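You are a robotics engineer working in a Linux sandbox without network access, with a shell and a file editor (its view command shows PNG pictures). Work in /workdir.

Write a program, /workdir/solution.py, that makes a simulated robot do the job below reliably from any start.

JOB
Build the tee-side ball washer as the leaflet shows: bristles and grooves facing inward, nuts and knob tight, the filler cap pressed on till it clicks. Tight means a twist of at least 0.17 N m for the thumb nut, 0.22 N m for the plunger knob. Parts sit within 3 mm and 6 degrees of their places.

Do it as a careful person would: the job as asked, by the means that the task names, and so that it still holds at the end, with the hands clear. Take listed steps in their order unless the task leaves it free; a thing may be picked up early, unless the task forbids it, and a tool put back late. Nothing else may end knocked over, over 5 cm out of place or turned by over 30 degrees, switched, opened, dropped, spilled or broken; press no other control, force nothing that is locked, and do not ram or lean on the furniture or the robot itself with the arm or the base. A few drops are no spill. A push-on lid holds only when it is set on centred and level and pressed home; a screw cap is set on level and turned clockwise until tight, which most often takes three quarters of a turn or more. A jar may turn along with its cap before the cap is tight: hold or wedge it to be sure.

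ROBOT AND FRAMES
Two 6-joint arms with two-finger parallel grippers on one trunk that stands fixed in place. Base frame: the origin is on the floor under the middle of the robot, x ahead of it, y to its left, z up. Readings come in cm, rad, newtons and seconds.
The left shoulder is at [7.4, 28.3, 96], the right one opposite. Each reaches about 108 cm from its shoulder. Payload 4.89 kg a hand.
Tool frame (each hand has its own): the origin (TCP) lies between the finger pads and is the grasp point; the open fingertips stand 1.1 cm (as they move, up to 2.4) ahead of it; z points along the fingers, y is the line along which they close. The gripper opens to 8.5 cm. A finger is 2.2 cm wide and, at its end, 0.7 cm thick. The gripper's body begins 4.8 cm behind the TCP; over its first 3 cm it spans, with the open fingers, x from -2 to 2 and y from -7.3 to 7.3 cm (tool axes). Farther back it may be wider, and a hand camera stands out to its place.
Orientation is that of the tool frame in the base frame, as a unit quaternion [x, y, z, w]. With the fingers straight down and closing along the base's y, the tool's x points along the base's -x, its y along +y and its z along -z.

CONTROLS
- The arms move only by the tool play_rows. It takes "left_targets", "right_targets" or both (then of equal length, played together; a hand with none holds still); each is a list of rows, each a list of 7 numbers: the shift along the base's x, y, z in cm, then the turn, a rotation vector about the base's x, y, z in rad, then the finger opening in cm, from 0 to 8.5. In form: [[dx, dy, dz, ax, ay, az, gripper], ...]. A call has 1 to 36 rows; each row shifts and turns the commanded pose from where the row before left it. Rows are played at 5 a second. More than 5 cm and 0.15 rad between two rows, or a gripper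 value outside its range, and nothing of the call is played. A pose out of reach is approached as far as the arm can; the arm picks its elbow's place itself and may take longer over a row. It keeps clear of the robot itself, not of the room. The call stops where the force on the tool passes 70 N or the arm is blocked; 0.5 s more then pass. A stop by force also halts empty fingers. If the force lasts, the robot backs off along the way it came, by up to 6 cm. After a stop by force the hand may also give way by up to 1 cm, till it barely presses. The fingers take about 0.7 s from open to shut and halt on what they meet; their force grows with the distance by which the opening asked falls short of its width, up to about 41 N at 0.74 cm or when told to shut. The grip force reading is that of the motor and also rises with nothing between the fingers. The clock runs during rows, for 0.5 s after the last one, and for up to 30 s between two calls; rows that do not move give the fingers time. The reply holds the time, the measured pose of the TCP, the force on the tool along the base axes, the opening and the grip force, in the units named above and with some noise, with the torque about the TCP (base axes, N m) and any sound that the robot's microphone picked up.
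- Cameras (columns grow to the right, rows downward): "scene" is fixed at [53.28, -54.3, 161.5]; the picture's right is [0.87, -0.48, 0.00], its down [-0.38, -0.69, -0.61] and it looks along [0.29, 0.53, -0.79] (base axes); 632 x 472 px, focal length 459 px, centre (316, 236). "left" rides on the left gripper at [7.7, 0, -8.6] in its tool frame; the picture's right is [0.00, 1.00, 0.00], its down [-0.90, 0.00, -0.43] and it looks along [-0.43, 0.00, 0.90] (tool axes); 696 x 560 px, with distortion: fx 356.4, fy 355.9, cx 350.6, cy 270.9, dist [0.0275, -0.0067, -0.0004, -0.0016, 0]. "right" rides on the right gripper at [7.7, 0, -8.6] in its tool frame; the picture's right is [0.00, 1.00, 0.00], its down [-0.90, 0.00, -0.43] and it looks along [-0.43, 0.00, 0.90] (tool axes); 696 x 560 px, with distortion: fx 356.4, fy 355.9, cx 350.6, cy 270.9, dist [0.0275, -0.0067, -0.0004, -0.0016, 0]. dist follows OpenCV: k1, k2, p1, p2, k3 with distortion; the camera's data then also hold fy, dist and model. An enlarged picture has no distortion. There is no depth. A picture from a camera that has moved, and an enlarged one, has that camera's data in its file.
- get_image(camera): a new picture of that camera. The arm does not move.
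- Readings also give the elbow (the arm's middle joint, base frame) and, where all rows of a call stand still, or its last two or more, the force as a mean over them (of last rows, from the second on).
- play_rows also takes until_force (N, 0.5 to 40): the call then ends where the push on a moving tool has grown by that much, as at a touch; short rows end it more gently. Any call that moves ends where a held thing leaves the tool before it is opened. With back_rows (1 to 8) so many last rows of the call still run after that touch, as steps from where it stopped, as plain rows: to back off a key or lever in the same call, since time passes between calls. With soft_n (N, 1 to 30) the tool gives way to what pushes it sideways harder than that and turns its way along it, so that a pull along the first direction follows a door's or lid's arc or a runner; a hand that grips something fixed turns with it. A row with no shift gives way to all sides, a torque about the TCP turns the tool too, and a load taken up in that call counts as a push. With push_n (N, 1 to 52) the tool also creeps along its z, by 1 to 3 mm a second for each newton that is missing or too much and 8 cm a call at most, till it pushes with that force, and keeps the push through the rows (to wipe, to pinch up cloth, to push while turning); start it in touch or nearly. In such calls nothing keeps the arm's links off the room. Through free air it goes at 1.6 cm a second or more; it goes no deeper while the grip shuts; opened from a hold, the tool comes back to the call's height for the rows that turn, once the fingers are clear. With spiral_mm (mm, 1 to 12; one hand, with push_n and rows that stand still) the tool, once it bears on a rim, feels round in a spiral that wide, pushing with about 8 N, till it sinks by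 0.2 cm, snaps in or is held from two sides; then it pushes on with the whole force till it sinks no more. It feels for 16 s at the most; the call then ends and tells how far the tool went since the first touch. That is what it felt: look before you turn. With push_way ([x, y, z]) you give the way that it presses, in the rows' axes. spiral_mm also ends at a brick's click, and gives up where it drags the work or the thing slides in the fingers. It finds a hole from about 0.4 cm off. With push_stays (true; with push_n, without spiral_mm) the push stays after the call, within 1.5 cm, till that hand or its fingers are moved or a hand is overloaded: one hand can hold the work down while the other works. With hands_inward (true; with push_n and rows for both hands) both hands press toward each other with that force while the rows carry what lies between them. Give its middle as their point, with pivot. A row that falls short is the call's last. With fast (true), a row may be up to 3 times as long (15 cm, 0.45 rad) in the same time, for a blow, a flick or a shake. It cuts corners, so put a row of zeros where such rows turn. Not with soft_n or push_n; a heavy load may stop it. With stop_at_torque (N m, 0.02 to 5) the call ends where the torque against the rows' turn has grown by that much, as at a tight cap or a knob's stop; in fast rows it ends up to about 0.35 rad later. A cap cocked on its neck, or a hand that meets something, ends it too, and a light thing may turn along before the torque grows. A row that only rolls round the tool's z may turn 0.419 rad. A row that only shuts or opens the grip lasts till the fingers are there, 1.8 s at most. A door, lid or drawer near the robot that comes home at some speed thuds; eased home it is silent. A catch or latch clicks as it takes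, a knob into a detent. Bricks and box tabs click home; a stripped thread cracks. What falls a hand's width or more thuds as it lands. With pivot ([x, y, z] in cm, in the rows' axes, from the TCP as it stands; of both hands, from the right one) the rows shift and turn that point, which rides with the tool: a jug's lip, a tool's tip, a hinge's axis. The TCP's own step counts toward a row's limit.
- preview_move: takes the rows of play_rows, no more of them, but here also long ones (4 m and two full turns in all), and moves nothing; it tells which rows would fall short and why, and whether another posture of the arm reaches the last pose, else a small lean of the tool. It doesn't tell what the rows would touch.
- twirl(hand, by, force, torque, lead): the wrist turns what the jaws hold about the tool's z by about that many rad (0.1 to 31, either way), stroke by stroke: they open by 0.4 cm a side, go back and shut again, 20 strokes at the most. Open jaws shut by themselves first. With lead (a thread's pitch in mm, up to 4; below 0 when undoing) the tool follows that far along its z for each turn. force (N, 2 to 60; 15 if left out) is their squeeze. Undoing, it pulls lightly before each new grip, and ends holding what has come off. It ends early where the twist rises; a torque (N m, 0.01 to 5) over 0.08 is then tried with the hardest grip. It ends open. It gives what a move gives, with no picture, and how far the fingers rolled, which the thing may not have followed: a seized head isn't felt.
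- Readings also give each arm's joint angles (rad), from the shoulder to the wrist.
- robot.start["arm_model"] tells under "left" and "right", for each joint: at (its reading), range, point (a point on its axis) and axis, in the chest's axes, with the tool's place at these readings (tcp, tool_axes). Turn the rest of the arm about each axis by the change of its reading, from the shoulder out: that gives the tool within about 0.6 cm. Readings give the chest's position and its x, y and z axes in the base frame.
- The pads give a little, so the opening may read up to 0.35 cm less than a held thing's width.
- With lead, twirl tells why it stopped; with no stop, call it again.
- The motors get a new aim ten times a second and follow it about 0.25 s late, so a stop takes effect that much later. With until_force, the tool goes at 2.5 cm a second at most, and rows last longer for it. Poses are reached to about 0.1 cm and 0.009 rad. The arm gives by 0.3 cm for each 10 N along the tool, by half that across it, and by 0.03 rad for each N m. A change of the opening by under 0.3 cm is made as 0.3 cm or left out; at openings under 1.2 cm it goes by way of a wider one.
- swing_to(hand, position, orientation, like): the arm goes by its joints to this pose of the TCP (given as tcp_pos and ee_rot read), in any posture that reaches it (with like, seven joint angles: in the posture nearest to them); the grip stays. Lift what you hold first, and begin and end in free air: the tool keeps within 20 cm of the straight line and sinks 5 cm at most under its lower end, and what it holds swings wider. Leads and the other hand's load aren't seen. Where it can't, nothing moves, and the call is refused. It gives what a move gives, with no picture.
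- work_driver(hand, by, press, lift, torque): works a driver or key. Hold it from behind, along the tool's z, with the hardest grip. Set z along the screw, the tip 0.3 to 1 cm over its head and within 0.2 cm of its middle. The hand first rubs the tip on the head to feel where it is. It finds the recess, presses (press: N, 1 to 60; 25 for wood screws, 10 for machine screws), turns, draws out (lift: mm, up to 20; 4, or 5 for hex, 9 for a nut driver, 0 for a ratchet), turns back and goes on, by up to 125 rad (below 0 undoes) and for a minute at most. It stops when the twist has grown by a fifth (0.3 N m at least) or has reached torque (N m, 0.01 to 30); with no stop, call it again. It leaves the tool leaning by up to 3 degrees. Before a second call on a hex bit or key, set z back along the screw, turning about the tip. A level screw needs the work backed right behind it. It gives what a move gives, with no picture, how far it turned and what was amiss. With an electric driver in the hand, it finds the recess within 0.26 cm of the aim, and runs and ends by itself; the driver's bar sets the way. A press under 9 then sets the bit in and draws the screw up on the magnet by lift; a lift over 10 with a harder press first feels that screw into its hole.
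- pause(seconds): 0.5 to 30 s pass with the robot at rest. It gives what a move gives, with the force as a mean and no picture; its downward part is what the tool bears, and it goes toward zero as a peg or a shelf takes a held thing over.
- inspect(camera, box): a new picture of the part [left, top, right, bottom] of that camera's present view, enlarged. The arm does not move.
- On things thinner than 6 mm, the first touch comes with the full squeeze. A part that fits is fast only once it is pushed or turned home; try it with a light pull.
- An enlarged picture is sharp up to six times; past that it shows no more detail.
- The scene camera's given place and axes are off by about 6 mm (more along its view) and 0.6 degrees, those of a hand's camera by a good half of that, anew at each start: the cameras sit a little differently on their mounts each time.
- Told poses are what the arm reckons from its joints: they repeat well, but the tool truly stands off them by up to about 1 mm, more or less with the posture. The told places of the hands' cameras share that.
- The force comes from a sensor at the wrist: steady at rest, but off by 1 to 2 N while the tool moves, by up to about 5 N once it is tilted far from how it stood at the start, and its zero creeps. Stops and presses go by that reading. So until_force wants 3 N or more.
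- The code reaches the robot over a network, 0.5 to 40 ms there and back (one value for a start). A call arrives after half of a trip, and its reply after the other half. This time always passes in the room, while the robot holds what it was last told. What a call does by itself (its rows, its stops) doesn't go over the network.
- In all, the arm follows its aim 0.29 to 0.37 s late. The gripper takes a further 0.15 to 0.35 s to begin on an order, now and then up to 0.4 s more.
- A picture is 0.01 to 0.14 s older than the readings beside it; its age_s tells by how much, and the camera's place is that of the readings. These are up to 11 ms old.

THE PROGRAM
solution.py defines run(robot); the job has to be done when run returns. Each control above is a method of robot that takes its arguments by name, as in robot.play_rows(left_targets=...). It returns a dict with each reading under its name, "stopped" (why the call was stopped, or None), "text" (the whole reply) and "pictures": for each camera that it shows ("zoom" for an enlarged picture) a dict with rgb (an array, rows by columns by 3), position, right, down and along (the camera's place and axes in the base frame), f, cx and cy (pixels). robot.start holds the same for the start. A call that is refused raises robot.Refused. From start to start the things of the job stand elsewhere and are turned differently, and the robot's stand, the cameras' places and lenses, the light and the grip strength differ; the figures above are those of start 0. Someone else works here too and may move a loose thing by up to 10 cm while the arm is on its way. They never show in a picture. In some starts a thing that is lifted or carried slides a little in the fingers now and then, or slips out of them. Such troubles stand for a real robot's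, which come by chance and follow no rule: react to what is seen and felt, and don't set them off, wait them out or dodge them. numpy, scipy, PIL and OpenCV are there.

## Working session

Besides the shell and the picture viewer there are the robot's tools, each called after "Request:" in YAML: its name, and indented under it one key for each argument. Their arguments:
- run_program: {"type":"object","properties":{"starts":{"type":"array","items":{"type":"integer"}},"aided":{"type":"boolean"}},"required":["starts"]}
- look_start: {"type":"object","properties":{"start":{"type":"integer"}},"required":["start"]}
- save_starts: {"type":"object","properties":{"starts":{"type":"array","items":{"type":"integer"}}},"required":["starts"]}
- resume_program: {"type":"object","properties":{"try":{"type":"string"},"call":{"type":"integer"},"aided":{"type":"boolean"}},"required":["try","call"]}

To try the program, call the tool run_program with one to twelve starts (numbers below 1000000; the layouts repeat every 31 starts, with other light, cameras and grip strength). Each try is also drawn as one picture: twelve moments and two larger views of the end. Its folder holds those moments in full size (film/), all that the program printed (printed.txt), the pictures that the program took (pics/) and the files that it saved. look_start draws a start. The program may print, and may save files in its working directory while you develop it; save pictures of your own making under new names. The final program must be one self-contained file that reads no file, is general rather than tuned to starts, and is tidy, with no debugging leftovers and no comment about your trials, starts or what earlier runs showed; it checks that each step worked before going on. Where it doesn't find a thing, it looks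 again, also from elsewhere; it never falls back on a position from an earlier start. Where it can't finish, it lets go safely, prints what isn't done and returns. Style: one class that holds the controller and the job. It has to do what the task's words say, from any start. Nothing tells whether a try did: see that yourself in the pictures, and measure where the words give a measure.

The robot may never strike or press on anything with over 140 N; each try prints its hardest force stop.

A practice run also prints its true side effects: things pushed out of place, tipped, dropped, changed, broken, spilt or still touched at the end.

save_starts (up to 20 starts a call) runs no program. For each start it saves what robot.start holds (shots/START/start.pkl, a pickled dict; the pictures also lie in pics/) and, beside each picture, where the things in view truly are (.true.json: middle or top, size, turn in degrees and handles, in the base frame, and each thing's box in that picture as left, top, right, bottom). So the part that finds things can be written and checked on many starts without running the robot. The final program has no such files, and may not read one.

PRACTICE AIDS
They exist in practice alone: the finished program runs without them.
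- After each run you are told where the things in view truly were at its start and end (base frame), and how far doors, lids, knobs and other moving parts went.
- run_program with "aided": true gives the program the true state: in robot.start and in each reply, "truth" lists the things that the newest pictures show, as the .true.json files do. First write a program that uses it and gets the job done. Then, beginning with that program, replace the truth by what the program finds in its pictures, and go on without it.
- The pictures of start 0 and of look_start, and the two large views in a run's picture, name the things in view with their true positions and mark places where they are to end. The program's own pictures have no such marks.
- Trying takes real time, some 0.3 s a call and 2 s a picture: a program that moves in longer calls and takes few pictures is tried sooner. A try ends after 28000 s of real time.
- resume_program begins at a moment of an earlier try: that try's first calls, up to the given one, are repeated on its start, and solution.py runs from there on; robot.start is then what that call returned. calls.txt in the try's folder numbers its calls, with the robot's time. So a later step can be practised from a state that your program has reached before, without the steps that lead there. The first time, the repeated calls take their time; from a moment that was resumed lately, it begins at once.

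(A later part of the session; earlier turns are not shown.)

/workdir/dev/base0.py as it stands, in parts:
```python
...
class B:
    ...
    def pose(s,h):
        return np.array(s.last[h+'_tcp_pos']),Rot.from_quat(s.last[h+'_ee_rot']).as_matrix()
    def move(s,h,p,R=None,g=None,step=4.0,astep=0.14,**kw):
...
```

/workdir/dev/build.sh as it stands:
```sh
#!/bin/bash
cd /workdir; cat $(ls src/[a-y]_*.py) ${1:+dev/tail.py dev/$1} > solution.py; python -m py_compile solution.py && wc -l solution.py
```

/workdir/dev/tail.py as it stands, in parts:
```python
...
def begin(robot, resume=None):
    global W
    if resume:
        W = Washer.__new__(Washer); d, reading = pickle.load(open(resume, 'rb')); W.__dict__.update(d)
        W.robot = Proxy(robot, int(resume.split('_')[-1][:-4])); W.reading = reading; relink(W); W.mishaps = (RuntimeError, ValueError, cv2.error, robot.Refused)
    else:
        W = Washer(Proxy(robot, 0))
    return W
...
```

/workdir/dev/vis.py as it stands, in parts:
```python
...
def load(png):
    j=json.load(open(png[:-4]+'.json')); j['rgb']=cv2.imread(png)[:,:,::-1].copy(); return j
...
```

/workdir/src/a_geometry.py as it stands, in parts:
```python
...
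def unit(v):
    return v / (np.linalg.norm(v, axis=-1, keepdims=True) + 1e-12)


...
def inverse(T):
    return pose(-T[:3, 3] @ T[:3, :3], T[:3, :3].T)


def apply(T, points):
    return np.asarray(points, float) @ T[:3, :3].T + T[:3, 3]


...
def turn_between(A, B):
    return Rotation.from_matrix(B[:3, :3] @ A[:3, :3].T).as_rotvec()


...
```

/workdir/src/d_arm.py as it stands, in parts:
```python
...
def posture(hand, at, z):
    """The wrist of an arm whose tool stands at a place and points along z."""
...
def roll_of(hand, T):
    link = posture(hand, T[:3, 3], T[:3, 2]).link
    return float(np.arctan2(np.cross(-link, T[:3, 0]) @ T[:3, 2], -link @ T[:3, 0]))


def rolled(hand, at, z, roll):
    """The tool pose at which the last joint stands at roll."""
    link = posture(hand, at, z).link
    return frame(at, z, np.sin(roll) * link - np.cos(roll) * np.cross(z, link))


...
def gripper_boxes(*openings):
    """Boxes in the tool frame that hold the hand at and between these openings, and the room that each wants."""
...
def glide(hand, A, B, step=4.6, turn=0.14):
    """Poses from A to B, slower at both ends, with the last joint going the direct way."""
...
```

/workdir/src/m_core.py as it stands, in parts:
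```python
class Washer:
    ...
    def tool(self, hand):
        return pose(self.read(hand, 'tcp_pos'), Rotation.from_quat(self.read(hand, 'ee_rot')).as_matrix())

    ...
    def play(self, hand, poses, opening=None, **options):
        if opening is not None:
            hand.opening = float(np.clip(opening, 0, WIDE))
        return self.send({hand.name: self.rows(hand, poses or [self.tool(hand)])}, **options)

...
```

```bash
cd /workdir; cat src/o_run.py; cat dev/tail.py dev/full.py; sed -n 1,140p src/a_geometry.py
```

```text
    # ------------------------------------------------------------ mishaps

    def back_off(self, hand):
        """Takes a hand up and away from whatever it is at; what it has lost is to be sought anew."""
        thing = hand.held
        self.play(hand, [])
        if thing and self.read(hand, 'opening') < 0.3:
            hand.held = None
            if thing.seat is None:
                thing.pose = self.tool(hand) @ thing.in_hand
                self.lose(thing)
            else:
                thing.pose, thing.state = self.tub.pose @ thing.seat, 'fitted'
        T = self.tool(hand)
        if hand.held:
            low = apply(T @ thing.in_hand, MODELS[thing.kind].corners)[:, 2].min()
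            rise = 2.0 if thing.seat is None else max(0.0, BENCH + self.height() + 2.0 - low)
            self.play(hand, line(T, shifted(T, Z * rise), 0.5), until_force=20)
            thing.seat = None
        elif self.room(hand, T, gripper_boxes(WIDE), self.cloud()) < 2.2:
            if self.read(hand, 'opening') > hand.opening + 0.2:
                self.play(hand, [], self.read(hand, 'opening') + 0.8)
            self.play(hand, line(T, shifted(T, -4 * T[:3, 2]), 0.5), until_force=15)

    def follow(self, views, stand):
        """Brings the place of the tub or of the brush block up to date, with what stands in it."""
        riders = [thing for thing in self.things if thing.state == ('fitted' if stand is self.tub else 'racked')]
        seen = fit(views, stand.kind, stand.pose, ON_BENCH, (0.4, 0.3, 0.2), self.others(stand))
        if seen.found < 0.5 or np.linalg.norm((seen.pose - stand.pose)[:3, 3]) > 0.5:
            T = self.standing(views, stand.kind, [t for t in self.others(stand, *riders) if t.state != 'loose'], 0.3)
            if T is not None:
                self.carry(stand, riders, min((T, T @ level(0, 0, 0, 180)),
                                              key=lambda T: np.linalg.norm(turn_between(stand.pose, T))))
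        elif stand is self.block and not riders:
            return
        at = apply(stand.pose, Z * 2 * MODELS[stand.kind].middle[2])
        close = self.close_views(self.nearer_hand(at), at, 13, without=[stand, *riders])
        seen = fit(close, stand.kind, stand.pose, ON_BENCH, (1.0, 0.7, 0.5, 0.35) + FINE, self.others(stand))
        if seen.found > 0.45:
            self.carry(stand, riders, seen.pose)

    def recover(self, keep):
        """Frees the hands after a mishap, save of a part to be kept, and looks at everything anew."""
        for hand in self.hands:
            self.back_off(hand)
        if self.block is None or self.block.kind == 'rack':
            return
        views = self.wide_views()
        self.follow(views, self.tub)
        self.follow(views, self.block)
        self.lost = [thing for thing in self.lost if self.missing(thing.kind) > 0
                     and not self.hunt(thing.kind, apply(thing.pose, MODELS[thing.kind].middle))]
        self.take_stock(views)
        for hand in self.hands:
            if hand.held and hand.held.kind != keep:
                self.set_down(hand)

    def persist(self, step, kind=None, *arguments):
        """Does a step, and does it again after a mishap."""
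        trouble = None
        for attempt in range(8):
            try:
                if trouble:
                    self.recover(kind if attempt % 2 else None)
                return step(kind, *arguments) if kind else step()
            except self.mishaps as error:
                trouble = error
                print(f'Trouble: {error}')
        raise RuntimeError(trouble)

    # ------------------------------------------------------------ the job

    def build(self):
        done = 0
        try:
            self.persist(self.get_bearings)
            self.persist(self.bring_tub_near)
            for kind, seat in STEPS:
                self.persist(self.fit_part, kind, seat)
                done += 1
            print('The ball washer is built.')
        except RuntimeError as error:
            print(f'Giving up: {error}. Not done: ' + ', '.join(PARTS[kind].name for kind, _ in STEPS[done:]) + '.')
        for hand in self.hands:
            self.withdraw(hand)

    def withdraw(self, hand):
        """Leaves a hand empty and clear of the work."""
        for step in (self.back_off, lambda hand: hand.held and self.set_down(hand), self.park):
            try:
                step(hand)
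            except self.mishaps as error:
                print(f'Trouble: {error}')


def run(robot):
    Washer(robot).build()


# ================= dev tail
import pickle, time, traceback, json
np.set_printoptions(precision=3, suppress=True, linewidth=200)
T0 = time.time()
LOG = open('log.txt', 'w')
def log(*a):
    print(f'[{W.robot.n} {W.reading["clock"]:.0f}s/{time.time()-T0:.0f}]', *a, file=LOG, flush=True)
def ps(T): return f"{T[:3,3].round(2)} yaw {yaw_of(T):.1f} tilt {angle(T[:3,2],Z):.1f}"
def fs(r): return 'None' if r is None else f"{ps(r.pose)} found {r.found:.2f} n {r.count} ev {r.evidence:.2f} ov {getattr(r,'overlap',0):.2f}"
def extra(r):
    t = ' | '.join(l for l in r['text'].split('\n') if l and not l.startswith(('left', 'right', 'clock', 'chest', 'truth', 'picture')))
    if 'changed by as much as was asked' in t: t = t[:17] + ' TOUCH ' + ' '.join(t.split('|')[1:])
    return t[:500]
def state(hand):
    r = W.reading; h = hand.name
    return f"{r[h+'_tcp_pos']} F {r[h+'_force']} T {r[h+'_ft_torque']} op {r[h+'_opening']} gf {r[h+'_grip_force']} {extra(r)}"
class Proxy:
    def __init__(s, robot, n): s.r = robot; s.n = n; s.start = robot.start; s.Refused = robot.Refused; s.truth = {}
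    def __getattr__(s, name):
        f = getattr(s.r, name)
        def g(**kw):
            out = f(**kw); s.n += 1
            opts = {k: v for k, v in kw.items() if not k.endswith('targets')}
            if name in ('inspect', 'get_image'):
                if out.get('truth'): s.truth = out['truth']
            elif out.get('stopped') or (opts and 'until_force' not in opts) or extra(out):
                W.reading = out
                h = kw.get('hand') or ('left' if 'left_targets' in kw else 'right')
                log('   >', name.replace('play_rows', 'rows'), h[0], *(f'{k}={v}' for k, v in opts.items() if k != 'hand'), state(W.left if h == 'left' else W.right))
            return out
        return g
def save_state(tag):
    d = {k: v for k, v in W.__dict__.items() if k not in ('robot', 'reading', 'mishaps')}
    pickle.dump((d, W.reading | {'pictures': None}), open(f'state_{W.robot.n}.pkl', 'wb')); log('SAVED', tag)
def wrap(name, before=None, after=None):
    f = getattr(Washer, name)
    def g(self, *a, **k):
        if before: before(self, *a, **k)
        t = time.process_time()
        try: r = f(self, *a, **k)
        except Exception as e:
            log('   EXC in', name, repr(e)); raise
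        if after: after(self, r, time.process_time() - t, *a, **k)
        return r
    setattr(Washer, name, g)
_fit = fit
VIEWS = []
def fit(views, kind, T, *a, **k):
    r = _fit(views, kind, T, *a, **k)
    if kind == 'rack' and len(views) == 2 or 'mount' in k: log('   fit', kind, fs(r))
    if len(views) == 1 and not (len(a) > 3 and a[1][0] > 0.5):
        log('   fit', kind, views[0].n, f'{r.pose[:3,3].round(2)} y{yaw_of(r.pose):.1f} f{r.found:.2f} n{r.count} d', (r.pose[:3, 3] - T[:3, 3]).round(2), np.degrees(turn_between(T, r.pose)).round(1))
        pickle.dump(([(v.n, v.mount, v.hidden) for v in views], kind, T, a, k, r), open(f'fit_{views[-1].n}_{kind}.pkl', 'wb'))
    return r
_recognise = recognise
def recognise(views, kind, *a, **k):
    t = time.process_time(); r = _recognise(views, kind, *a, **k)
    if len(a[3])>1:
        log('   recognise', kind, [v.n for v in views], fs(r), f'{time.process_time()-t:.1f}s')
        pickle.dump(([(v.n, v.mount, v.hidden) for v in views], kind, None, a, k, r), open(f'rec_{views[-1].n}_{kind}.pkl', 'wb'))
    return r
def _tag(self, r, t, *a, **k): r.n = self.robot.n
wrap('look', after=_tag)
wrap('calibrate', after=lambda s, r, t, hand, *a: log('calibrate', hand.name, ps(s.tub.pose), hand.mount.error[:3, 3], turn_between(np.eye(4), hand.mount.error) * 1000))
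def _stock(s, r, t, views):
    pickle.dump(([(v.n, v.mount, v.hidden) for v in views], s.things, s.bench), open(f'stock_{s.robot.n}.pkl', 'wb'))
    log(f'stock {t:.1f}s', [v.n for v in views], '; '.join(f"{x.kind} {apply(x.pose, MODELS[x.kind].middle).round(1)} {yaw_of(x.pose):.0f}/{angle(x.pose[:3,2],Z):.0f}" for x in s.things if x.state in ('loose', 'standing')))
wrap('take_stock', after=_stock)
def begin(robot, resume=None):
    global W
    if resume:
        W = Washer.__new__(Washer); d, reading = pickle.load(open(resume, 'rb')); W.__dict__.update(d)
        W.robot = Proxy(robot, int(resume.split('_')[-1][:-4])); W.reading = reading; relink(W); W.mishaps = (RuntimeError, ValueError, cv2.error, robot.Refused)
    else:
        W = Washer(Proxy(robot, 0))
    return W
def _pick(r):
    return 'None' if r is None else f"{r.hand.name} tool {ps(r.tool)} w {r.hold.width} op {r.opening} cost {r.cost:.1f}"
_picks = picks
def picks(hands, thing, *a):
    t = time.process_time(); r = _picks(hands, thing, *a); log('  picks', thing.kind, _pick(r), f'{time.process_time()-t:.1f}s'); return r
wrap('take', after=lambda s, r, t, thing, pick: log('  took', thing.kind, state(pick.hand)))
wrap('measure_load', after=lambda s, r, t, hand: log('  in_hand', hand.held.in_hand[:3, 3], np.degrees(hand.held.in_hand[:3, 2]).round(1), 'op', s.read(hand, 'opening')))
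wrap('best_stand', after=lambda s, r, t: log('stand', s.tub.pose[:2, 3], '->', r.place, [x.kind for x in r.in_way], f'cost {r.cost:.1f} {t:.1f}s'))

KIND={'washer tub':'tub','lid gasket':'gasket','washer cover':'cover','splash bumper':'bumper','thumb nut':'nut','plunger knob':'knob','ball paddle':'paddle','guide rail':'rail','brush strip':'strip','filler cap':'cap'}
def true_off(kind, T):
    c = apply(T, MODELS[kind].middle)
    ts = [t for t in W.robot.truth if KIND.get(t['name']) == kind] if isinstance(W.robot.truth, list) else []
    if not ts: return ''
    t = min(ts, key=lambda t: np.linalg.norm(t['centre'] - c))
    return f"TRUE-EST {(t['centre'] - c).round(2)} yaw {t['yaw']} tilt {t['tilt']} (est {yaw_of(T):.1f} {angle(T[:3,2],Z):.1f})"
wrap('measure_load', after=lambda s, r, t, hand: log('   load', true_off(hand.held.kind, s.tool(hand) @ hand.held.in_hand)))
wrap('gauge', after=lambda s, r, t, hand, thing: log(f'  gauge {thing.kind} {r:.2f}', true_off(thing.kind, thing.pose)))
wrap('fit_part', before=lambda s, kind, seat: log('STEP', kind), after=lambda s, r, t, kind, seat: save_state('done ' + kind))
wrap('fetch', after=lambda s, r, t, *a: save_state('fetched'))
wrap('put_on', after=lambda s, r, t, *a: save_state('put on'))
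wrap('get_bearings', after=lambda s, r, t: save_state('bearings'))
wrap('bring_tub_near', after=lambda s, r, t: save_state('near'))
wrap('recover', before=lambda s, keep: (log('TROUBLE', LAST[0][-300:]), save_state('trouble')))
LAST = ['']
for _n in ('fit_part', 'get_bearings', 'bring_tub_near', 'recover'):
    def _mk(f):
        def g(*a, **k):
            try: return f(*a, **k)
            except Exception as e: LAST[0] = repr(e) + ' @ ' + ' < '.join(x.name for x in traceback.extract_tb(e.__traceback__)[::-1] if x.name != 'g'); raise
        return g
    setattr(Washer, _n, _mk(getattr(Washer, _n)))
def relink(w):
    for t in w.things:
        if getattr(t, 'seat', None) is not None or t.state == 'fitted':
            ref = t.seat if getattr(t, 'seat', None) is not None else inverse(w.tub.pose) @ t.pose
            t.seat = min((s for k, s in STEPS if k == t.kind), key=lambda s: np.linalg.norm(s[:3, 3] - ref[:3, 3]))
        else: t.seat = None
        if t.kind == 'block': w.block = t
    w.__dict__.setdefault('clicks', 0); w.__dict__.setdefault('failed', []); [h.__dict__.setdefault('wall', cell_place(np.argwhere(w.bench.top)).max(0)[1] + 5.5) for h in w.hands]; w.__dict__.setdefault('covered', bool(w.fitted('cover')))
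def steps(w, which):
    try:
        for k in which: w.persist(w.fit_part, *STEPS[k])
    except Exception: log(traceback.format_exc())

wrap('hunt', after=lambda s, r, t, kind, place: log('  hunt', kind, place[:2].round(0), 'None' if r is None else f'{r.state} {ps(r.pose)} ' + true_off(kind, r.pose), f'{t:.0f}s'))
wrap('locate', after=lambda s, r, t, thing: r and log('  located', thing.kind, true_off(thing.kind, thing.pose)))
_glimpses = glimpses
def glimpses(views, kind, *a):
    r = _glimpses(views, kind, *a); log('   glimpses', [v.n for v in views], np.round(r[:3], 1).tolist())
    pickle.dump(([(v.n, v.mount, v.hidden) for v in views], kind, None, a, {}, r), open(f'gli_{views[-1].n}_{kind}.pkl', 'wb'))
    return r
_parking = parking
def parking(*a):
    r = _parking(*a)
    if len(a) == 7: log('  parking', 'None' if r is None else f'{ps(r.rest)} lift {r.lift:.2f} cost {r.cost:.1f}')
    return r
_dragging = dragging
def dragging(*a):
    t = time.process_time(); r = _dragging(*a); log('  dragging', r and (r.hand.name, ps(r.tool), r.way), f'{time.process_time()-t:.1f}s'); return r
def run(robot):
    w=begin(robot)
    try: w.build()
    except Exception: log(traceback.format_exc()); print('CRASH')
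"""Builds the tee-side ball washer.

Every part has a small solid model. The hand cameras find a part by its colour, a fit of the
model's edges gives its pose, and a planner picks a grasp that suits both the place where the
part lies and the place where it belongs. Lengths are in cm, poses are 4 x 4 matrices.
"""
from contextlib import suppress
from types import SimpleNamespace as Record

import cv2
import numpy as np
from scipy.ndimage import gaussian_filter1d, label
from scipy.spatial import ConvexHull
from scipy.spatial.transform import Rotation

X, Y, Z = np.eye(3)
BENCH = 74.0                                    # height of the bench top
NEAREST_WALL = 68.0                             # the wall to the robot's left is at least so far off


# ---------------------------------------------------------------- poses

def pose(at=(0, 0, 0), turn=(0, 0, 0)):
    """A pose from a place and a rotation vector or matrix."""
    T = np.eye(4)
    T[:3, :3] = turn if np.ndim(turn) == 2 else cv2.Rodrigues(np.array(turn, float))[0]
    T[:3, 3] = at
    return T


def level(x, y, z, degrees=0.0):
    return pose((x, y, z), Z * np.radians(degrees))


def unit(v):
    return v / (np.linalg.norm(v, axis=-1, keepdims=True) + 1e-12)


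def frame(at, z, y):
    """The pose with this z axis and its y axis as near as can be to y."""
    z = unit(np.array(z, float))
    x = unit(np.cross(y, z))
    return pose(at, np.array([x, np.cross(z, x), z]).T)


def inverse(T):
    return pose(-T[:3, 3] @ T[:3, :3], T[:3, :3].T)


def apply(T, points):
    return np.asarray(points, float) @ T[:3, :3].T + T[:3, 3]


def shifted(T, by):
    return pose(T[:3, 3] + by, T[:3, :3])


def turned(T, turn, about):
    R = pose(turn=turn)[:3, :3]
    return pose(about + R @ (T[:3, 3] - about), R @ T[:3, :3])


def turn_between(A, B):
    return Rotation.from_matrix(B[:3, :3] @ A[:3, :3].T).as_rotvec()


def angle(a, b):
    return float(np.degrees(np.arccos(np.clip(unit(a) @ unit(b), -1, 1))))


def swing(a, b):
    """The shortest turn that takes direction a to direction b."""
    return unit(np.cross(a, b)) * np.radians(angle(a, b))


def yaw_of(T):
    return float(np.degrees(np.arctan2(T[1, 0], T[0, 0])))


# ---------------------------------------------------------------- solid models

def oblong(hx, hy, r=0.0, at=(0, 0)):
    """A rectangle with round corners, counter-clockwise."""
    points = []
    for k, (sx, sy) in enumerate(((1, 1), (-1, 1), (-1, -1), (1, -1))):
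        for a in (k + np.linspace(0, 1, 6 if r else 1)) * np.pi / 2:
            points.append((sx * (hx - r) + r * np.cos(a), sy * (hy - r) + r * np.sin(a)))
    return np.array(points) + at


def circle(r, at=(0, 0), sides=24):
    a = np.arange(sides) * 2 * np.pi / sides
    return np.c_[np.cos(a), np.sin(a)] * r * (1 + 3.3 / sides ** 2) + at


def ring(outline, z):
    return np.c_[outline, np.full(len(outline), z)]


def edge_samples(a, b, normal_1, normal_2, step):
    """Points along the edges a-b, each with its direction and the normals of both faces."""
    rows = [np.zeros((0, 4, 3))]
    for p, q, m, n in zip(a, b, np.broadcast_to(normal_1, a.shape), np.broadcast_to(normal_2, a.shape)):
        count = int(np.clip(round(np.linalg.norm(q - p) / step), 1, 14))
        rows.append([[p + (q - p) * (i + 0.5) / count, unit(q - p), m, n] for i in range(count)])
    return np.concatenate(rows)


def convex(corners):
    hull = ConvexHull(corners)
    middle = corners.mean(0)
    return Record(corners=corners[hull.vertices], planes=np.unique(hull.equations.round(6), axis=0),
                  middle=middle, radius=np.linalg.norm(corners - middle, axis=1).max())


def skin(solid, step=0.4):
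    """Points on the surface of a convex solid."""
    low, high = solid.corners.min(0), solid.corners.max(0)
    axes = [np.linspace(a, b, int((b - a) / step) + 2) for a, b in zip(low, high)]
    grid = np.stack(np.meshgrid(*axes), -1).reshape(-1, 3)
    depth = grid @ solid.planes[:, :3].T + solid.planes[:, 3]
    outside, nearest = depth.max(1), solid.planes[depth.argmax(1), :3]
    near = (outside > -0.5 * step) & (outside < 0.6 * step)
    return (grid - outside[:, None] * nearest)[near]


def loft(rings, step, ends=(True, True), colour=None, solid=True):
    """A body through rings that rise one above the other."""
    rings = np.array(rings, float)
    onward = np.roll(rings, -1, 1)
    walls = unit(np.cross(onward[:-1] - rings[:-1], rings[1:] - rings[:-1]))
    faces = [-Z, *walls, Z]
    edges = [edge_samples(rings[i], onward[i], faces[i], faces[i + 1], step)
             for i in range(0 if ends[0] else 1, len(rings) - (0 if ends[1] else 1))]
    edges += [edge_samples(rings[i], rings[i + 1], np.roll(wall, 1, 0), wall, step)
              for i, wall in enumerate(walls)]
    solids = [convex(rings.reshape(-1, 3))] if solid else []
    for each in solids:
        each.colour = colour
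    return Record(edges=np.concatenate(edges), solids=solids)
```

```bash
cd /workdir; python -c "
import pickle,numpy as np
st=pickle.load(open('shots/2/start.pkl','rb'))
for k,v in st['arm_model']['right'].items(): print(k,np.round(v,2).tolist())
"; cat solution.py | tail -40; cat dev/lib.py | head -40; ls runs | tail -22; ls runs/035_start1056
```

```text
at [0.16, 0.0, 0.0, 1.73, 1.73, 1.57, 0.16]
range [[-2.97, 2.97], [-1.66, 1.95], [0.0, 0.0], [0.03, 2.86], [-1.15, 4.76], [-2.97, 2.97], [-3.05, 3.05]]
point [[6.0, -42.0, 0.0], [3.8, -28.38, 0.0], [3.8, -28.38, 0.0], [5.91, -41.31, 42.5], [44.13, -35.13, 36.39], [42.1, -22.59, 36.39], [51.98, -20.99, 26.39]]
axis [[0.0, 0.0, 1.0], [-0.16, 0.99, 0.0], [0.0, 0.0, 0.0], [-0.16, 0.99, 0.0], [0.16, -0.99, 0.0], [-0.99, -0.16, -0.0], [0.0, 0.0, -1.0]]
def show(t,r): print(t,r['clock'],r['right_tcp_pos'],r['right_ee_rot'],r['right_joint angles'],r['right_force'],r['stopped'],[l for l in r['text'].split(chr(10)) if l.startswith('right j')])
def run(robot):
    show('start',robot.start)
    for t,row in (('still',[0,0,0,0,0,0,3.48]),('open',[0,0,0,0,0,0,8.5]),('shut',[0,0,0,0,0,0,3.48]),('up',[0,0,1,0,0,0,3.48]),('up',[0,0,3,0,0,0,3.48]),('up',[0,0,4,0,0,0,3.48]),('up',[0,0,4,0,0,0,3.48]),('up',[0,0,4,0,0,0,3.48]),('up',[0,0,4,0,0,0,3.48]),('up',[0,0,4,0,0,0,3.48]),('up',[0,0,4,0,0,0,3.48]),
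        *[('back',[-.32,.315,.225,0,0,0,3.48])]*12):
        r=robot.play_rows(right_targets=[row]); show(t,r)
        if r['stopped']: break
import glob,json,sys,time,pickle
src=''.join(open(f).read() for f in sorted(glob.glob(__import__('os').environ.get('SRC','/workdir/src')+'/[a-y]_*.py')))
exec(compile(src,'main','exec'))
np.set_printoptions(precision=3,suppress=True,linewidth=170)
def loadpic(png):
    j=json.load(open(png[:-4]+'.json')); j['rgb']=cv2.imread(png)[:,:,::-1].copy(); return j
def overlay(view,items,k=1,others=()):
    im=cv2.resize(view.levels[0].astype(np.uint8)[:,:,::-1],None,fx=k,fy=k,interpolation=cv2.INTER_CUBIC)
    for kind,T in items:
        e,o=visible_edges(view,kind,T,others)
        for u,oo in zip((project(view,apply(T,e[:,0]))+.5)*k-.5,o):
            cv2.circle(im,(int(u[0]*16),int(u[1]*16)),18,(255,0,255) if oo else (255,255,0),-1,cv2.LINE_AA,4)
    return im
def mont(ims,cols,name,scale=1):
    ims=[cv2.resize(i,None,fx=scale,fy=scale,interpolation=cv2.INTER_AREA if scale<1 else cv2.INTER_CUBIC) for i in ims]
    h=max(i.shape[0] for i in ims);w=max(i.shape[1] for i in ims)
    M=np.zeros((((len(ims)+cols-1)//cols)*h,cols*w,3),np.uint8)
    for k,i in enumerate(ims): M[(k//cols)*h:(k//cols)*h+i.shape[0],(k%cols)*w:(k%cols)*w+i.shape[1]]=i
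    cv2.imwrite(name,M)
def truth(s):
    seen={}
    for c in ['scene','left','right']:
        for t in json.load(open(f'/workdir/shots/{s%31}/pics/000_{c}.true.json'))['things']:
            seen.setdefault((t['name'],tuple(t['centre'])),t)
    return list(seen.values())
def ps(T): return f"{T[:3,3]} yaw {yaw_of(T):.2f} tilt {angle(T[:3,2],Z):.2f}"
CC=dict(green=(0,200,0),red=(0,0,255),brass=(0,255,255),black=(255,0,255),wood=(30,70,140),white=(255,255,255),blue=(255,128,0),bench=(70,70,70))
def classimg(v):
    c=colours_of(v); return np.clip(sum(c[k][...,None]*np.array(x) for k,x in CC.items()),0,255).astype(np.uint8)
KIND={'washer tub':'tub','lid gasket':'gasket','washer cover':'cover','splash bumper':'bumper','thumb nut':'nut','plunger knob':'knob','ball paddle':'paddle','guide rail':'rail','brush strip':'strip','filler cap':'cap'}
def survey_set(run):
    M=[Record(error=np.eye(4)),Record(error=np.eye(4))]
    V=[make_view(loadpic(f),M[i%2]) for i,f in enumerate(sorted(glob.glob(f'{run}/pics/*zoom.png'))[:4])]
    for v in V: v.hidden=[([convex(c) for c in gripper_boxes(8.5).corners[5:]],v.told@inverse(CAMERA),0.06)]
    for k in (0,1): M[k].bench=np.mean([bench_colour(v) for v in V[k::2]],0)
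    return V
def getview(run,n,mount,hidden):
    v=make_view(loadpic(f'{run}/pics/{n:03d}_zoom.png'),mount); v.hidden=hidden; v.n=n; return v
def getrec(f):
    run=f.rsplit('/',1)[0]; vs,kind,T,a,k,r=pickle.load(open(f,'rb'))
034_start1049
034_start1050
034_start1051
034_start1052
034_start1053
034_start1054
035_start1044
035_start1056
035_start1057
035_start1058
035_start1059
035_start1060
035_start1061
035_start1063
035_start1064
035_start1065
035_start1066
035_start1067
036_start1056
037_start1056
038_start1056
039_start1056
calls.txt
film.png
printed.txt
solution.pyTraceback (most recent call last):
  File "<string>", line 4, in <module>
    for k,v in st['arm_model']['right'].items(): print(k,np.round(v,2).tolist())
                                                         ~~~~~~~~^^^^^
    return _wrapfunc(a, 'round', decimals=decimals, out=out)
    return _wrapit(obj, method, *args, **kwds)
    result = getattr(arr, method)(*args, **kwds)
numpy._core._exceptions._UFuncOutputCastingError: Cannot cast ufunc 'multiply' output from dtype('float64') to dtype('bool') with casting rule 'same_kind'
```

```bash
cd /workdir; for d in runs/036* runs/037* runs/038* runs/039*; do echo == $d; head -c 2500 $d/printed.txt; done; nproc
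```

```text
== runs/036_start1056
clock: 1325.8
left_tcp_pos: [45.94, 46.97, 108.03]
left_ee_rot: [-0.321, 0.947, 0.001, 0.001]
left_force: [0.5, 0.3, 0.6]
left_ft_torque: [-0.05, 0.06, 0.01]
left_opening: 3.76
left_grip_force: 0.0
left_joint angles: [-0.463, -0.262, 0.0, 1.957, 1.696, 1.573, 0.192]
left_elbow: [-3.49, 36.49, 137.11]
right_tcp_pos: [64.81, -10.42, 77.94]
right_ee_rot: [0.787, -0.323, 0.486, 0.2]
right_force: [-0.5, 1.6, -0.2]
right_ft_torque: [-0.16, -0.16, -0.17]
right_opening: 3.44
right_grip_force: 0.0
right_joint angles: [0.611, 0.965, 0.0, 1.698, 3.007, 2.646, -1.958]
right_elbow: [34.2, -21.4, 120.18]
right joints allow a turn about the tool's z of: [4.887, -1.047]
chest position: [0.0, 0.0, 96.0]
chest axes: [[1.0, 0.0, 0.0], [0.0, 1.0, 0.0], [0.0, 0.0, 1.0]]
right_tcp_pos [64.81, -10.42, 77.94]
right_ee_rot [0.787, -0.323, 0.486, 0.2]
right_joint angles [0.611, 0.965, 0.0, 1.698, 3.007, 2.646, -1.958]
right_elbow [34.2, -21.4, 120.18]
left_tcp_pos [45.94, 46.97, 108.03]
left_joint angles [-0.463, -0.262, 0.0, 1.957, 1.696, 1.573, 0.192]
== runs/037_start1056
clock: 1330.1
left_tcp_pos: [45.65, 46.91, 108.17]
left_ee_rot: [-0.32, 0.947, 0.001, 0.003]
left_force: [-0.4, 0.0, -0.3]
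left_ft_torque: [0.0, -0.06, 0.02]
left_opening: 3.76
left_grip_force: 0.0
left_joint angles: [-0.461, -0.26, 0.0, 1.957, 1.696, 1.573, 0.192]
left_elbow: [-3.49, 36.49, 137.11]
right_tcp_pos: [68.62, -3.46, 75.35]
right_ee_rot: [0.751, -0.322, 0.544, 0.188]
right_force: [44.7, 3.9, 29.6]
right_ft_torque: [1.75, -1.4, 1.8]
right_opening: 7.8
right_grip_force: 0.0
right_joint angles: [0.674, 1.176, 0.0, 1.395, 2.981, 2.763, -1.939]
right_elbow: [36.2, -17.0, 112.28]
right joints allow a turn about the tool's z of: [2.443, -1.047]
chest position: [-0.26, -0.03, 96.01]
chest axes: [[1.0, 0.0001, 0.0031], [-0.0001, 1.0, 0.0003], [-0.0031, -0.0003, 1.0]]
stops so far: 1, the hardest at 758 N
stopped in row 6 (right hand): the force on the tool passed its limit at 758 N (the readings are from after the stop); the commanded pose is now the measured one
right_tcp_pos [68.62, -3.46, 75.35]
right_ee_rot [0.751, -0.322, 0.544, 0.188]
right_joint angles [0.674, 1.176, 0.0, 1.395, 2.981, 2.763, -1.939]
right_elbow [36.2, -17.0, 112.28]
left_tcp_pos [45.65, 46.91, 108.17]
left_joint angles [-0.461, -0.26, 0.0, 1.957, 1.696, 1.573, 0.192]
== runs/038_start1056
1325.8 [64.81, -10.42, 77.94] [0.787, -0.323, 0.486, 0.2] [0.611, 0.965, 0.0, 1.698, 3.007, 2.646, -1.958] [-0.5, 1.6, -0.2] None ["right joints allow a turn about the tool's z of: [4.887, -1.047]"]
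every row is in reach
1328.6 [67.64, -4.92, 75.49] [0.668, -0.32, 0.63, 0.233] [0.686, 1.358, 0.0, 1.246, 3.29, 3.011, -2.171] [22.6, -161.9, 363.3] stopped in row 1 (right hand): the force on the tool passed its limit at 545 N (the readings are from after the stop); the commanded pose is now the measured one ["right joints allow a turn about the tool's z of: [0.0, 0.0]", 'stops so far: 1, the hardest at 545 N', 'stopped in row 1 (right hand): the force on the tool passed its limit at 545 N (the readings are from after the stop); the commanded pose is now the measured one']
== runs/039_start1056
start 1325.8 [64.81, -10.42, 77.94] [0.787, -0.323, 0.486, 0.2] [0.611, 0.965, 0.0, 1.698, 3.007, 2.646, -1.958] [-0.5, 1.6, -0.2] None ["right joints allow a turn about the tool's z of: [4.887, -1.047]"]
still 1326.8 [64.81, -10.41, 77.93] [0.788, -0.323, 0.485, 0.199] [0.611, 0.965, 0.0, 1.698, 3.005, 2.644, -1.957] [-0.3, 1.9, 0.0] None ["right joints allow a turn about the tool's z of: [4.887, -1.047]"]
open 1329.1 [82.06, -14.64, 82.11] [0.555, -0.511, 0.616, 0.228] [0.48, 1.213, 0.0, 1.037, 2.187, 3.007, -1.117] [89.5, -57.8, -47.5] stopped in row 1 (right hand): the force on the tool passed its limit at 352 N (the readings are from after the stop); the commanded pose is now the measured one ["right joints allow a turn about the tool's z of: [1.92, -1.571]"]
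2
```

```bash
cd /workdir; cat > dev/y1.py <<'EOF'
def arm_points(hand,T):
    arm=posture(hand,T[:3,3],T[:3,2]); outer=hand.side*np.cross(Z,arm.ahead)
    end=arm.heel+12.7*outer; d=end-(hand.base-0.7*outer); L=np.linalg.norm(d); u=d/L
    a=(42.5**2-39.2**2+L*L)/(2*L); up=unit(Z-u*u[2]); elbow=end-d+a*u+np.sqrt(max(0,42.5**2-a*a))*up
    return arm,end,elbow,outer
def selfroom(hand,T,op):
    arm,end,elbow,outer=arm_points(hand,T); b=gripper_boxes(op); out=[]
    for P in (np.linspace(arm.heel,end+3*outer,9),np.linspace(end,elbow,20)):
        q=apply(inverse(T),P); d=np.linalg.norm((abs(q[:,None]-b.middle)-b.half).clip(0),axis=2); d[:,2]=99; out.append((round(float(d.min()),1),int(d.min(0).argmin())))
    return out
def run(robot):
    w=begin(robot); h=w.right
    w.move(w.left,glide(w.left,w.tool(w.left),rolled(w.left,np.array([46.,47,108]),-Z,0.19)))
    home=rolled(h,np.array([64.,-18,112]),-Z,0)
    bad=pose([64.81,-10.42,112],Rotation.from_quat([0.787,-0.323,0.486,0.2]).as_matrix())
    def err(T): return round(float(np.linalg.norm((w.tool(h)-T)[:3,3])),2), round(float(np.linalg.norm(turn_between(T,w.tool(h)))),3)
    tests=[rolled(h,bad[:3,3],bad[:3,2],r) for r in (0,-0.6,0.6,2.9,-2.9,2.3,-2.4,1.2,-1.2,roll_of(h,bad),1.6)]
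    for T in tests:
        try:
            a=rolled(h,home[:3,3],-Z,roll_of(h,T))
            w.move(h,glide(h,w.tool(h),a)+[a],3.0)
            s1=w.play(h,glide(h,w.tool(h),T)+[T]); e1=err(T); j=w.reading['right_joint angles']
            s2=w.play(h,[],8.5); e2=err(T)
            print('roll %.2f'%roll_of(h,T),selfroom(h,T,3),selfroom(h,T,8.5),j,'arrive',e1,'open',e2,w.reading['right_joint angles'] if e2[0]>0.4 else '',s1,s2)
            w.play(h,[],3.0)
            w.play(h,glide(h,w.tool(h),a)+[a],3.0)
            if err(a)[0]>1:
                w.reading=robot.swing_to(hand='right',position=list(map(float,home[:3,3])),orientation=list(map(float,Rotation.from_matrix(home[:3,:3]).as_quat())),like=[0.2,0.2,0,1.5,1.7,1.57,0])
        except Exception as e: print('EXC',repr(e))
EOF
dev/build.sh y1.py
```

```text
2237 solution.py
```

Request:
run_program:
  starts: [1056]

```text
start 1056: the program ran to its end; ended at 162 s after 59 calls; force stops 4, the hardest at 625 N; side effects: none; picture: runs/040_start1056/film.png
truly, at the start (base frame, cm): washer tub middle [88.1, 13.6, 81.5], turned 15.0 degrees; brush strip middle [79.0, 43.6, 80.4], turned -91.0 degrees; brush strip middle [78.9, 38.6, 80.4], turned -91.0 degrees; brush strip middle [78.8, 33.6, 80.4], turned -91.0 degrees; brush strip middle [78.7, 28.6, 80.4], turned -91.0 degrees; guide rail middle [71.4, 44.7, 80.4], turned -91.0 degrees; guide rail middle [71.3, 40.2, 80.4], turned -91.0 degrees; ball paddle middle [71.1, 31.2, 82.8], turned -91.0 degrees; lid gasket middle [95.7, -9.8, 75.4], turned -95.0 degrees; washer cover middle [74.8, -7.3, 75.6], turned -139.0 degrees; splash bumper middle [86.8, -23.9, 75.4], turned 164.0 degrees; thumb nut middle [73.4, 19.2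, 74.5], turned 52.0 degrees; thumb nut middle [67.6, -38.4, 74.5], turned 29.0 degrees; thumb nut middle [71.0, -26.3, 75.5], turned 141.0 degrees; thumb nut middle [94.8, -30.5, 75.1], turned -127.0 degrees; plunger knob middle [101.7, 7.1, 76.0], turned 12.0 degrees
truly, at the end (base frame, cm): washer tub middle [88.1, 13.6, 81.5], turned 15.0 degrees; brush strip middle [79.0, 43.6, 80.4], turned -91.0 degrees; brush strip middle [78.9, 38.6, 80.4], turned -91.0 degrees; brush strip middle [78.8, 33.6, 80.4], turned -91.0 degrees; brush strip middle [78.7, 28.6, 80.4], turned -91.0 degrees; guide rail middle [71.4, 44.7, 80.4], turned -91.0 degrees; guide rail middle [71.3, 40.2, 80.4], turned -91.0 degrees; ball paddle middle [71.1, 31.2, 82.8], turned -91.0 degrees; lid gasket middle [95.7, -9.8, 75.4], turned -95.0 degrees; washer cover middle [74.8, -7.3, 75.6], turned -139.0 degrees; splash bumper middle [86.8, -23.9, 75.4], turned 164.0 degrees; thumb nut middle [73.4, 19.2, 74.5], turned 52.0 degrees; thumb nut middle [67.6, -38.4, 74.5], turned 29.0 degrees; thumb nut middle [71.0, -26.3, 75.5], turned 141.0 degrees; thumb nut middle [94.8, -30.5, 75.1], turned -127.0 degrees; plunger knob middle [101.7, 7.1, 76.0], turned 12.0 degrees
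roll -0.00 [(4.2, 3), (4.4, 3)] [(4.2, 3), (4.4, 3)] [0.613, 0.412, 0.0, 1.559, 2.304, 2.646, 0.007] arrive (0.09, 0.004) open (0.08, 0.004)  None None
roll -0.60 [(1.6, 3), (1.7, 3)] [(1.6, 3), (1.7, 3)] [0.611, 0.41, 0.0, 1.562, 2.307, 2.642, -0.592] arrive (0.06, 0.006) open (0.06, 0.006)  None None
roll 0.60 [(4.7, 0), (4.8, 0)] [(4.7, 0), (4.8, 0)] [0.611, 0.408, 0.0, 1.566, 2.313, 2.644, 0.606] arrive (0.1, 0.005) open (0.16, 0.015)  None None
roll 2.90 [(5.6, 4), (5.6, 4)] [(5.6, 4), (5.6, 4)] [0.611, 0.412, 0.0, 1.567, 2.323, 2.646, 2.897] arrive (0.06, 0.002) open (0.06, 0.002)  None None
roll -2.90 [(6.1, 4), (6.3, 4)] [(6.1, 4), (6.3, 4)] [0.611, 0.412, 0.0, 1.562, 2.311, 2.648, -2.887] arrive (0.03, 0.007) open (0.03, 0.007)  None None
roll 2.30 [(5.5, 4), (5.6, 4)] [(5.5, 4), (5.6, 4)] [0.611, 0.412, 0.0, 1.557, 2.292, 2.644, 2.318] arrive (0.08, 0.011) open (0.06, 0.011)  None None
roll -2.40 [(4.5, 0), (4.6, 0)] [(4.5, 0), (4.6, 0)] [0.611, 0.41, 0.0, 1.567, 2.321, 2.646, -2.402] arrive (0.02, 0.001) open (15.93, 0.416) [0.557, 0.885, 0.0, 0.97, 1.415, 2.908, -1.567] None stopped in row 1 (right hand): the force on the tool passed its limit at 439 N (the readings are from after the stop); the commanded pose is now the measured one
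roll 1.20 [(4.5, 0), (4.7, 0)] [(4.5, 0), (4.7, 0)] [0.611, 0.412, 0.0, 1.564, 2.32, 2.646, 1.196] arrive (0.06, 0.003) open (6.65, 0.185) [0.541, 0.506, 0.0, 1.431, 2.304, 2.656, 1.325] None stopped in row 1 (right hand): the force on the tool passed its limit at 625 N (the readings are from after the stop); the commanded pose is now the measured one
roll -1.20 [(4.8, 3), (5.4, 3)] [(4.8, 3), (5.4, 3)] [0.613, 0.41, 0.0, 1.571, 2.332, 2.649, -1.206] arrive (0.05, 0.005) open (0.05, 0.005)  None None
roll -1.96 [(4.6, 0), (4.7, 0)] [(4.6, 0), (4.7, 0)] [0.611, 0.41, 0.0, 1.571, 2.328, 2.648, -1.96] arrive (0.09, 0.003) open (21.3, 0.306) [0.485, 0.82, 0.0, 1.393, 2.283, 2.798, -1.648] None stopped in row 1 (right hand): the force on the tool passed its limit at 597 N (the readings are from after the stop); the commanded pose is now the measured one
roll 1.60 [(5.4, 0), (5.4, 0)] [(5.4, 0), (5.4, 0)] [0.611, 0.41, 0.0, 1.566, 2.314, 2.646, 1.606] arrive (0.06, 0.005) open (0.06, 0.005)  None None
```

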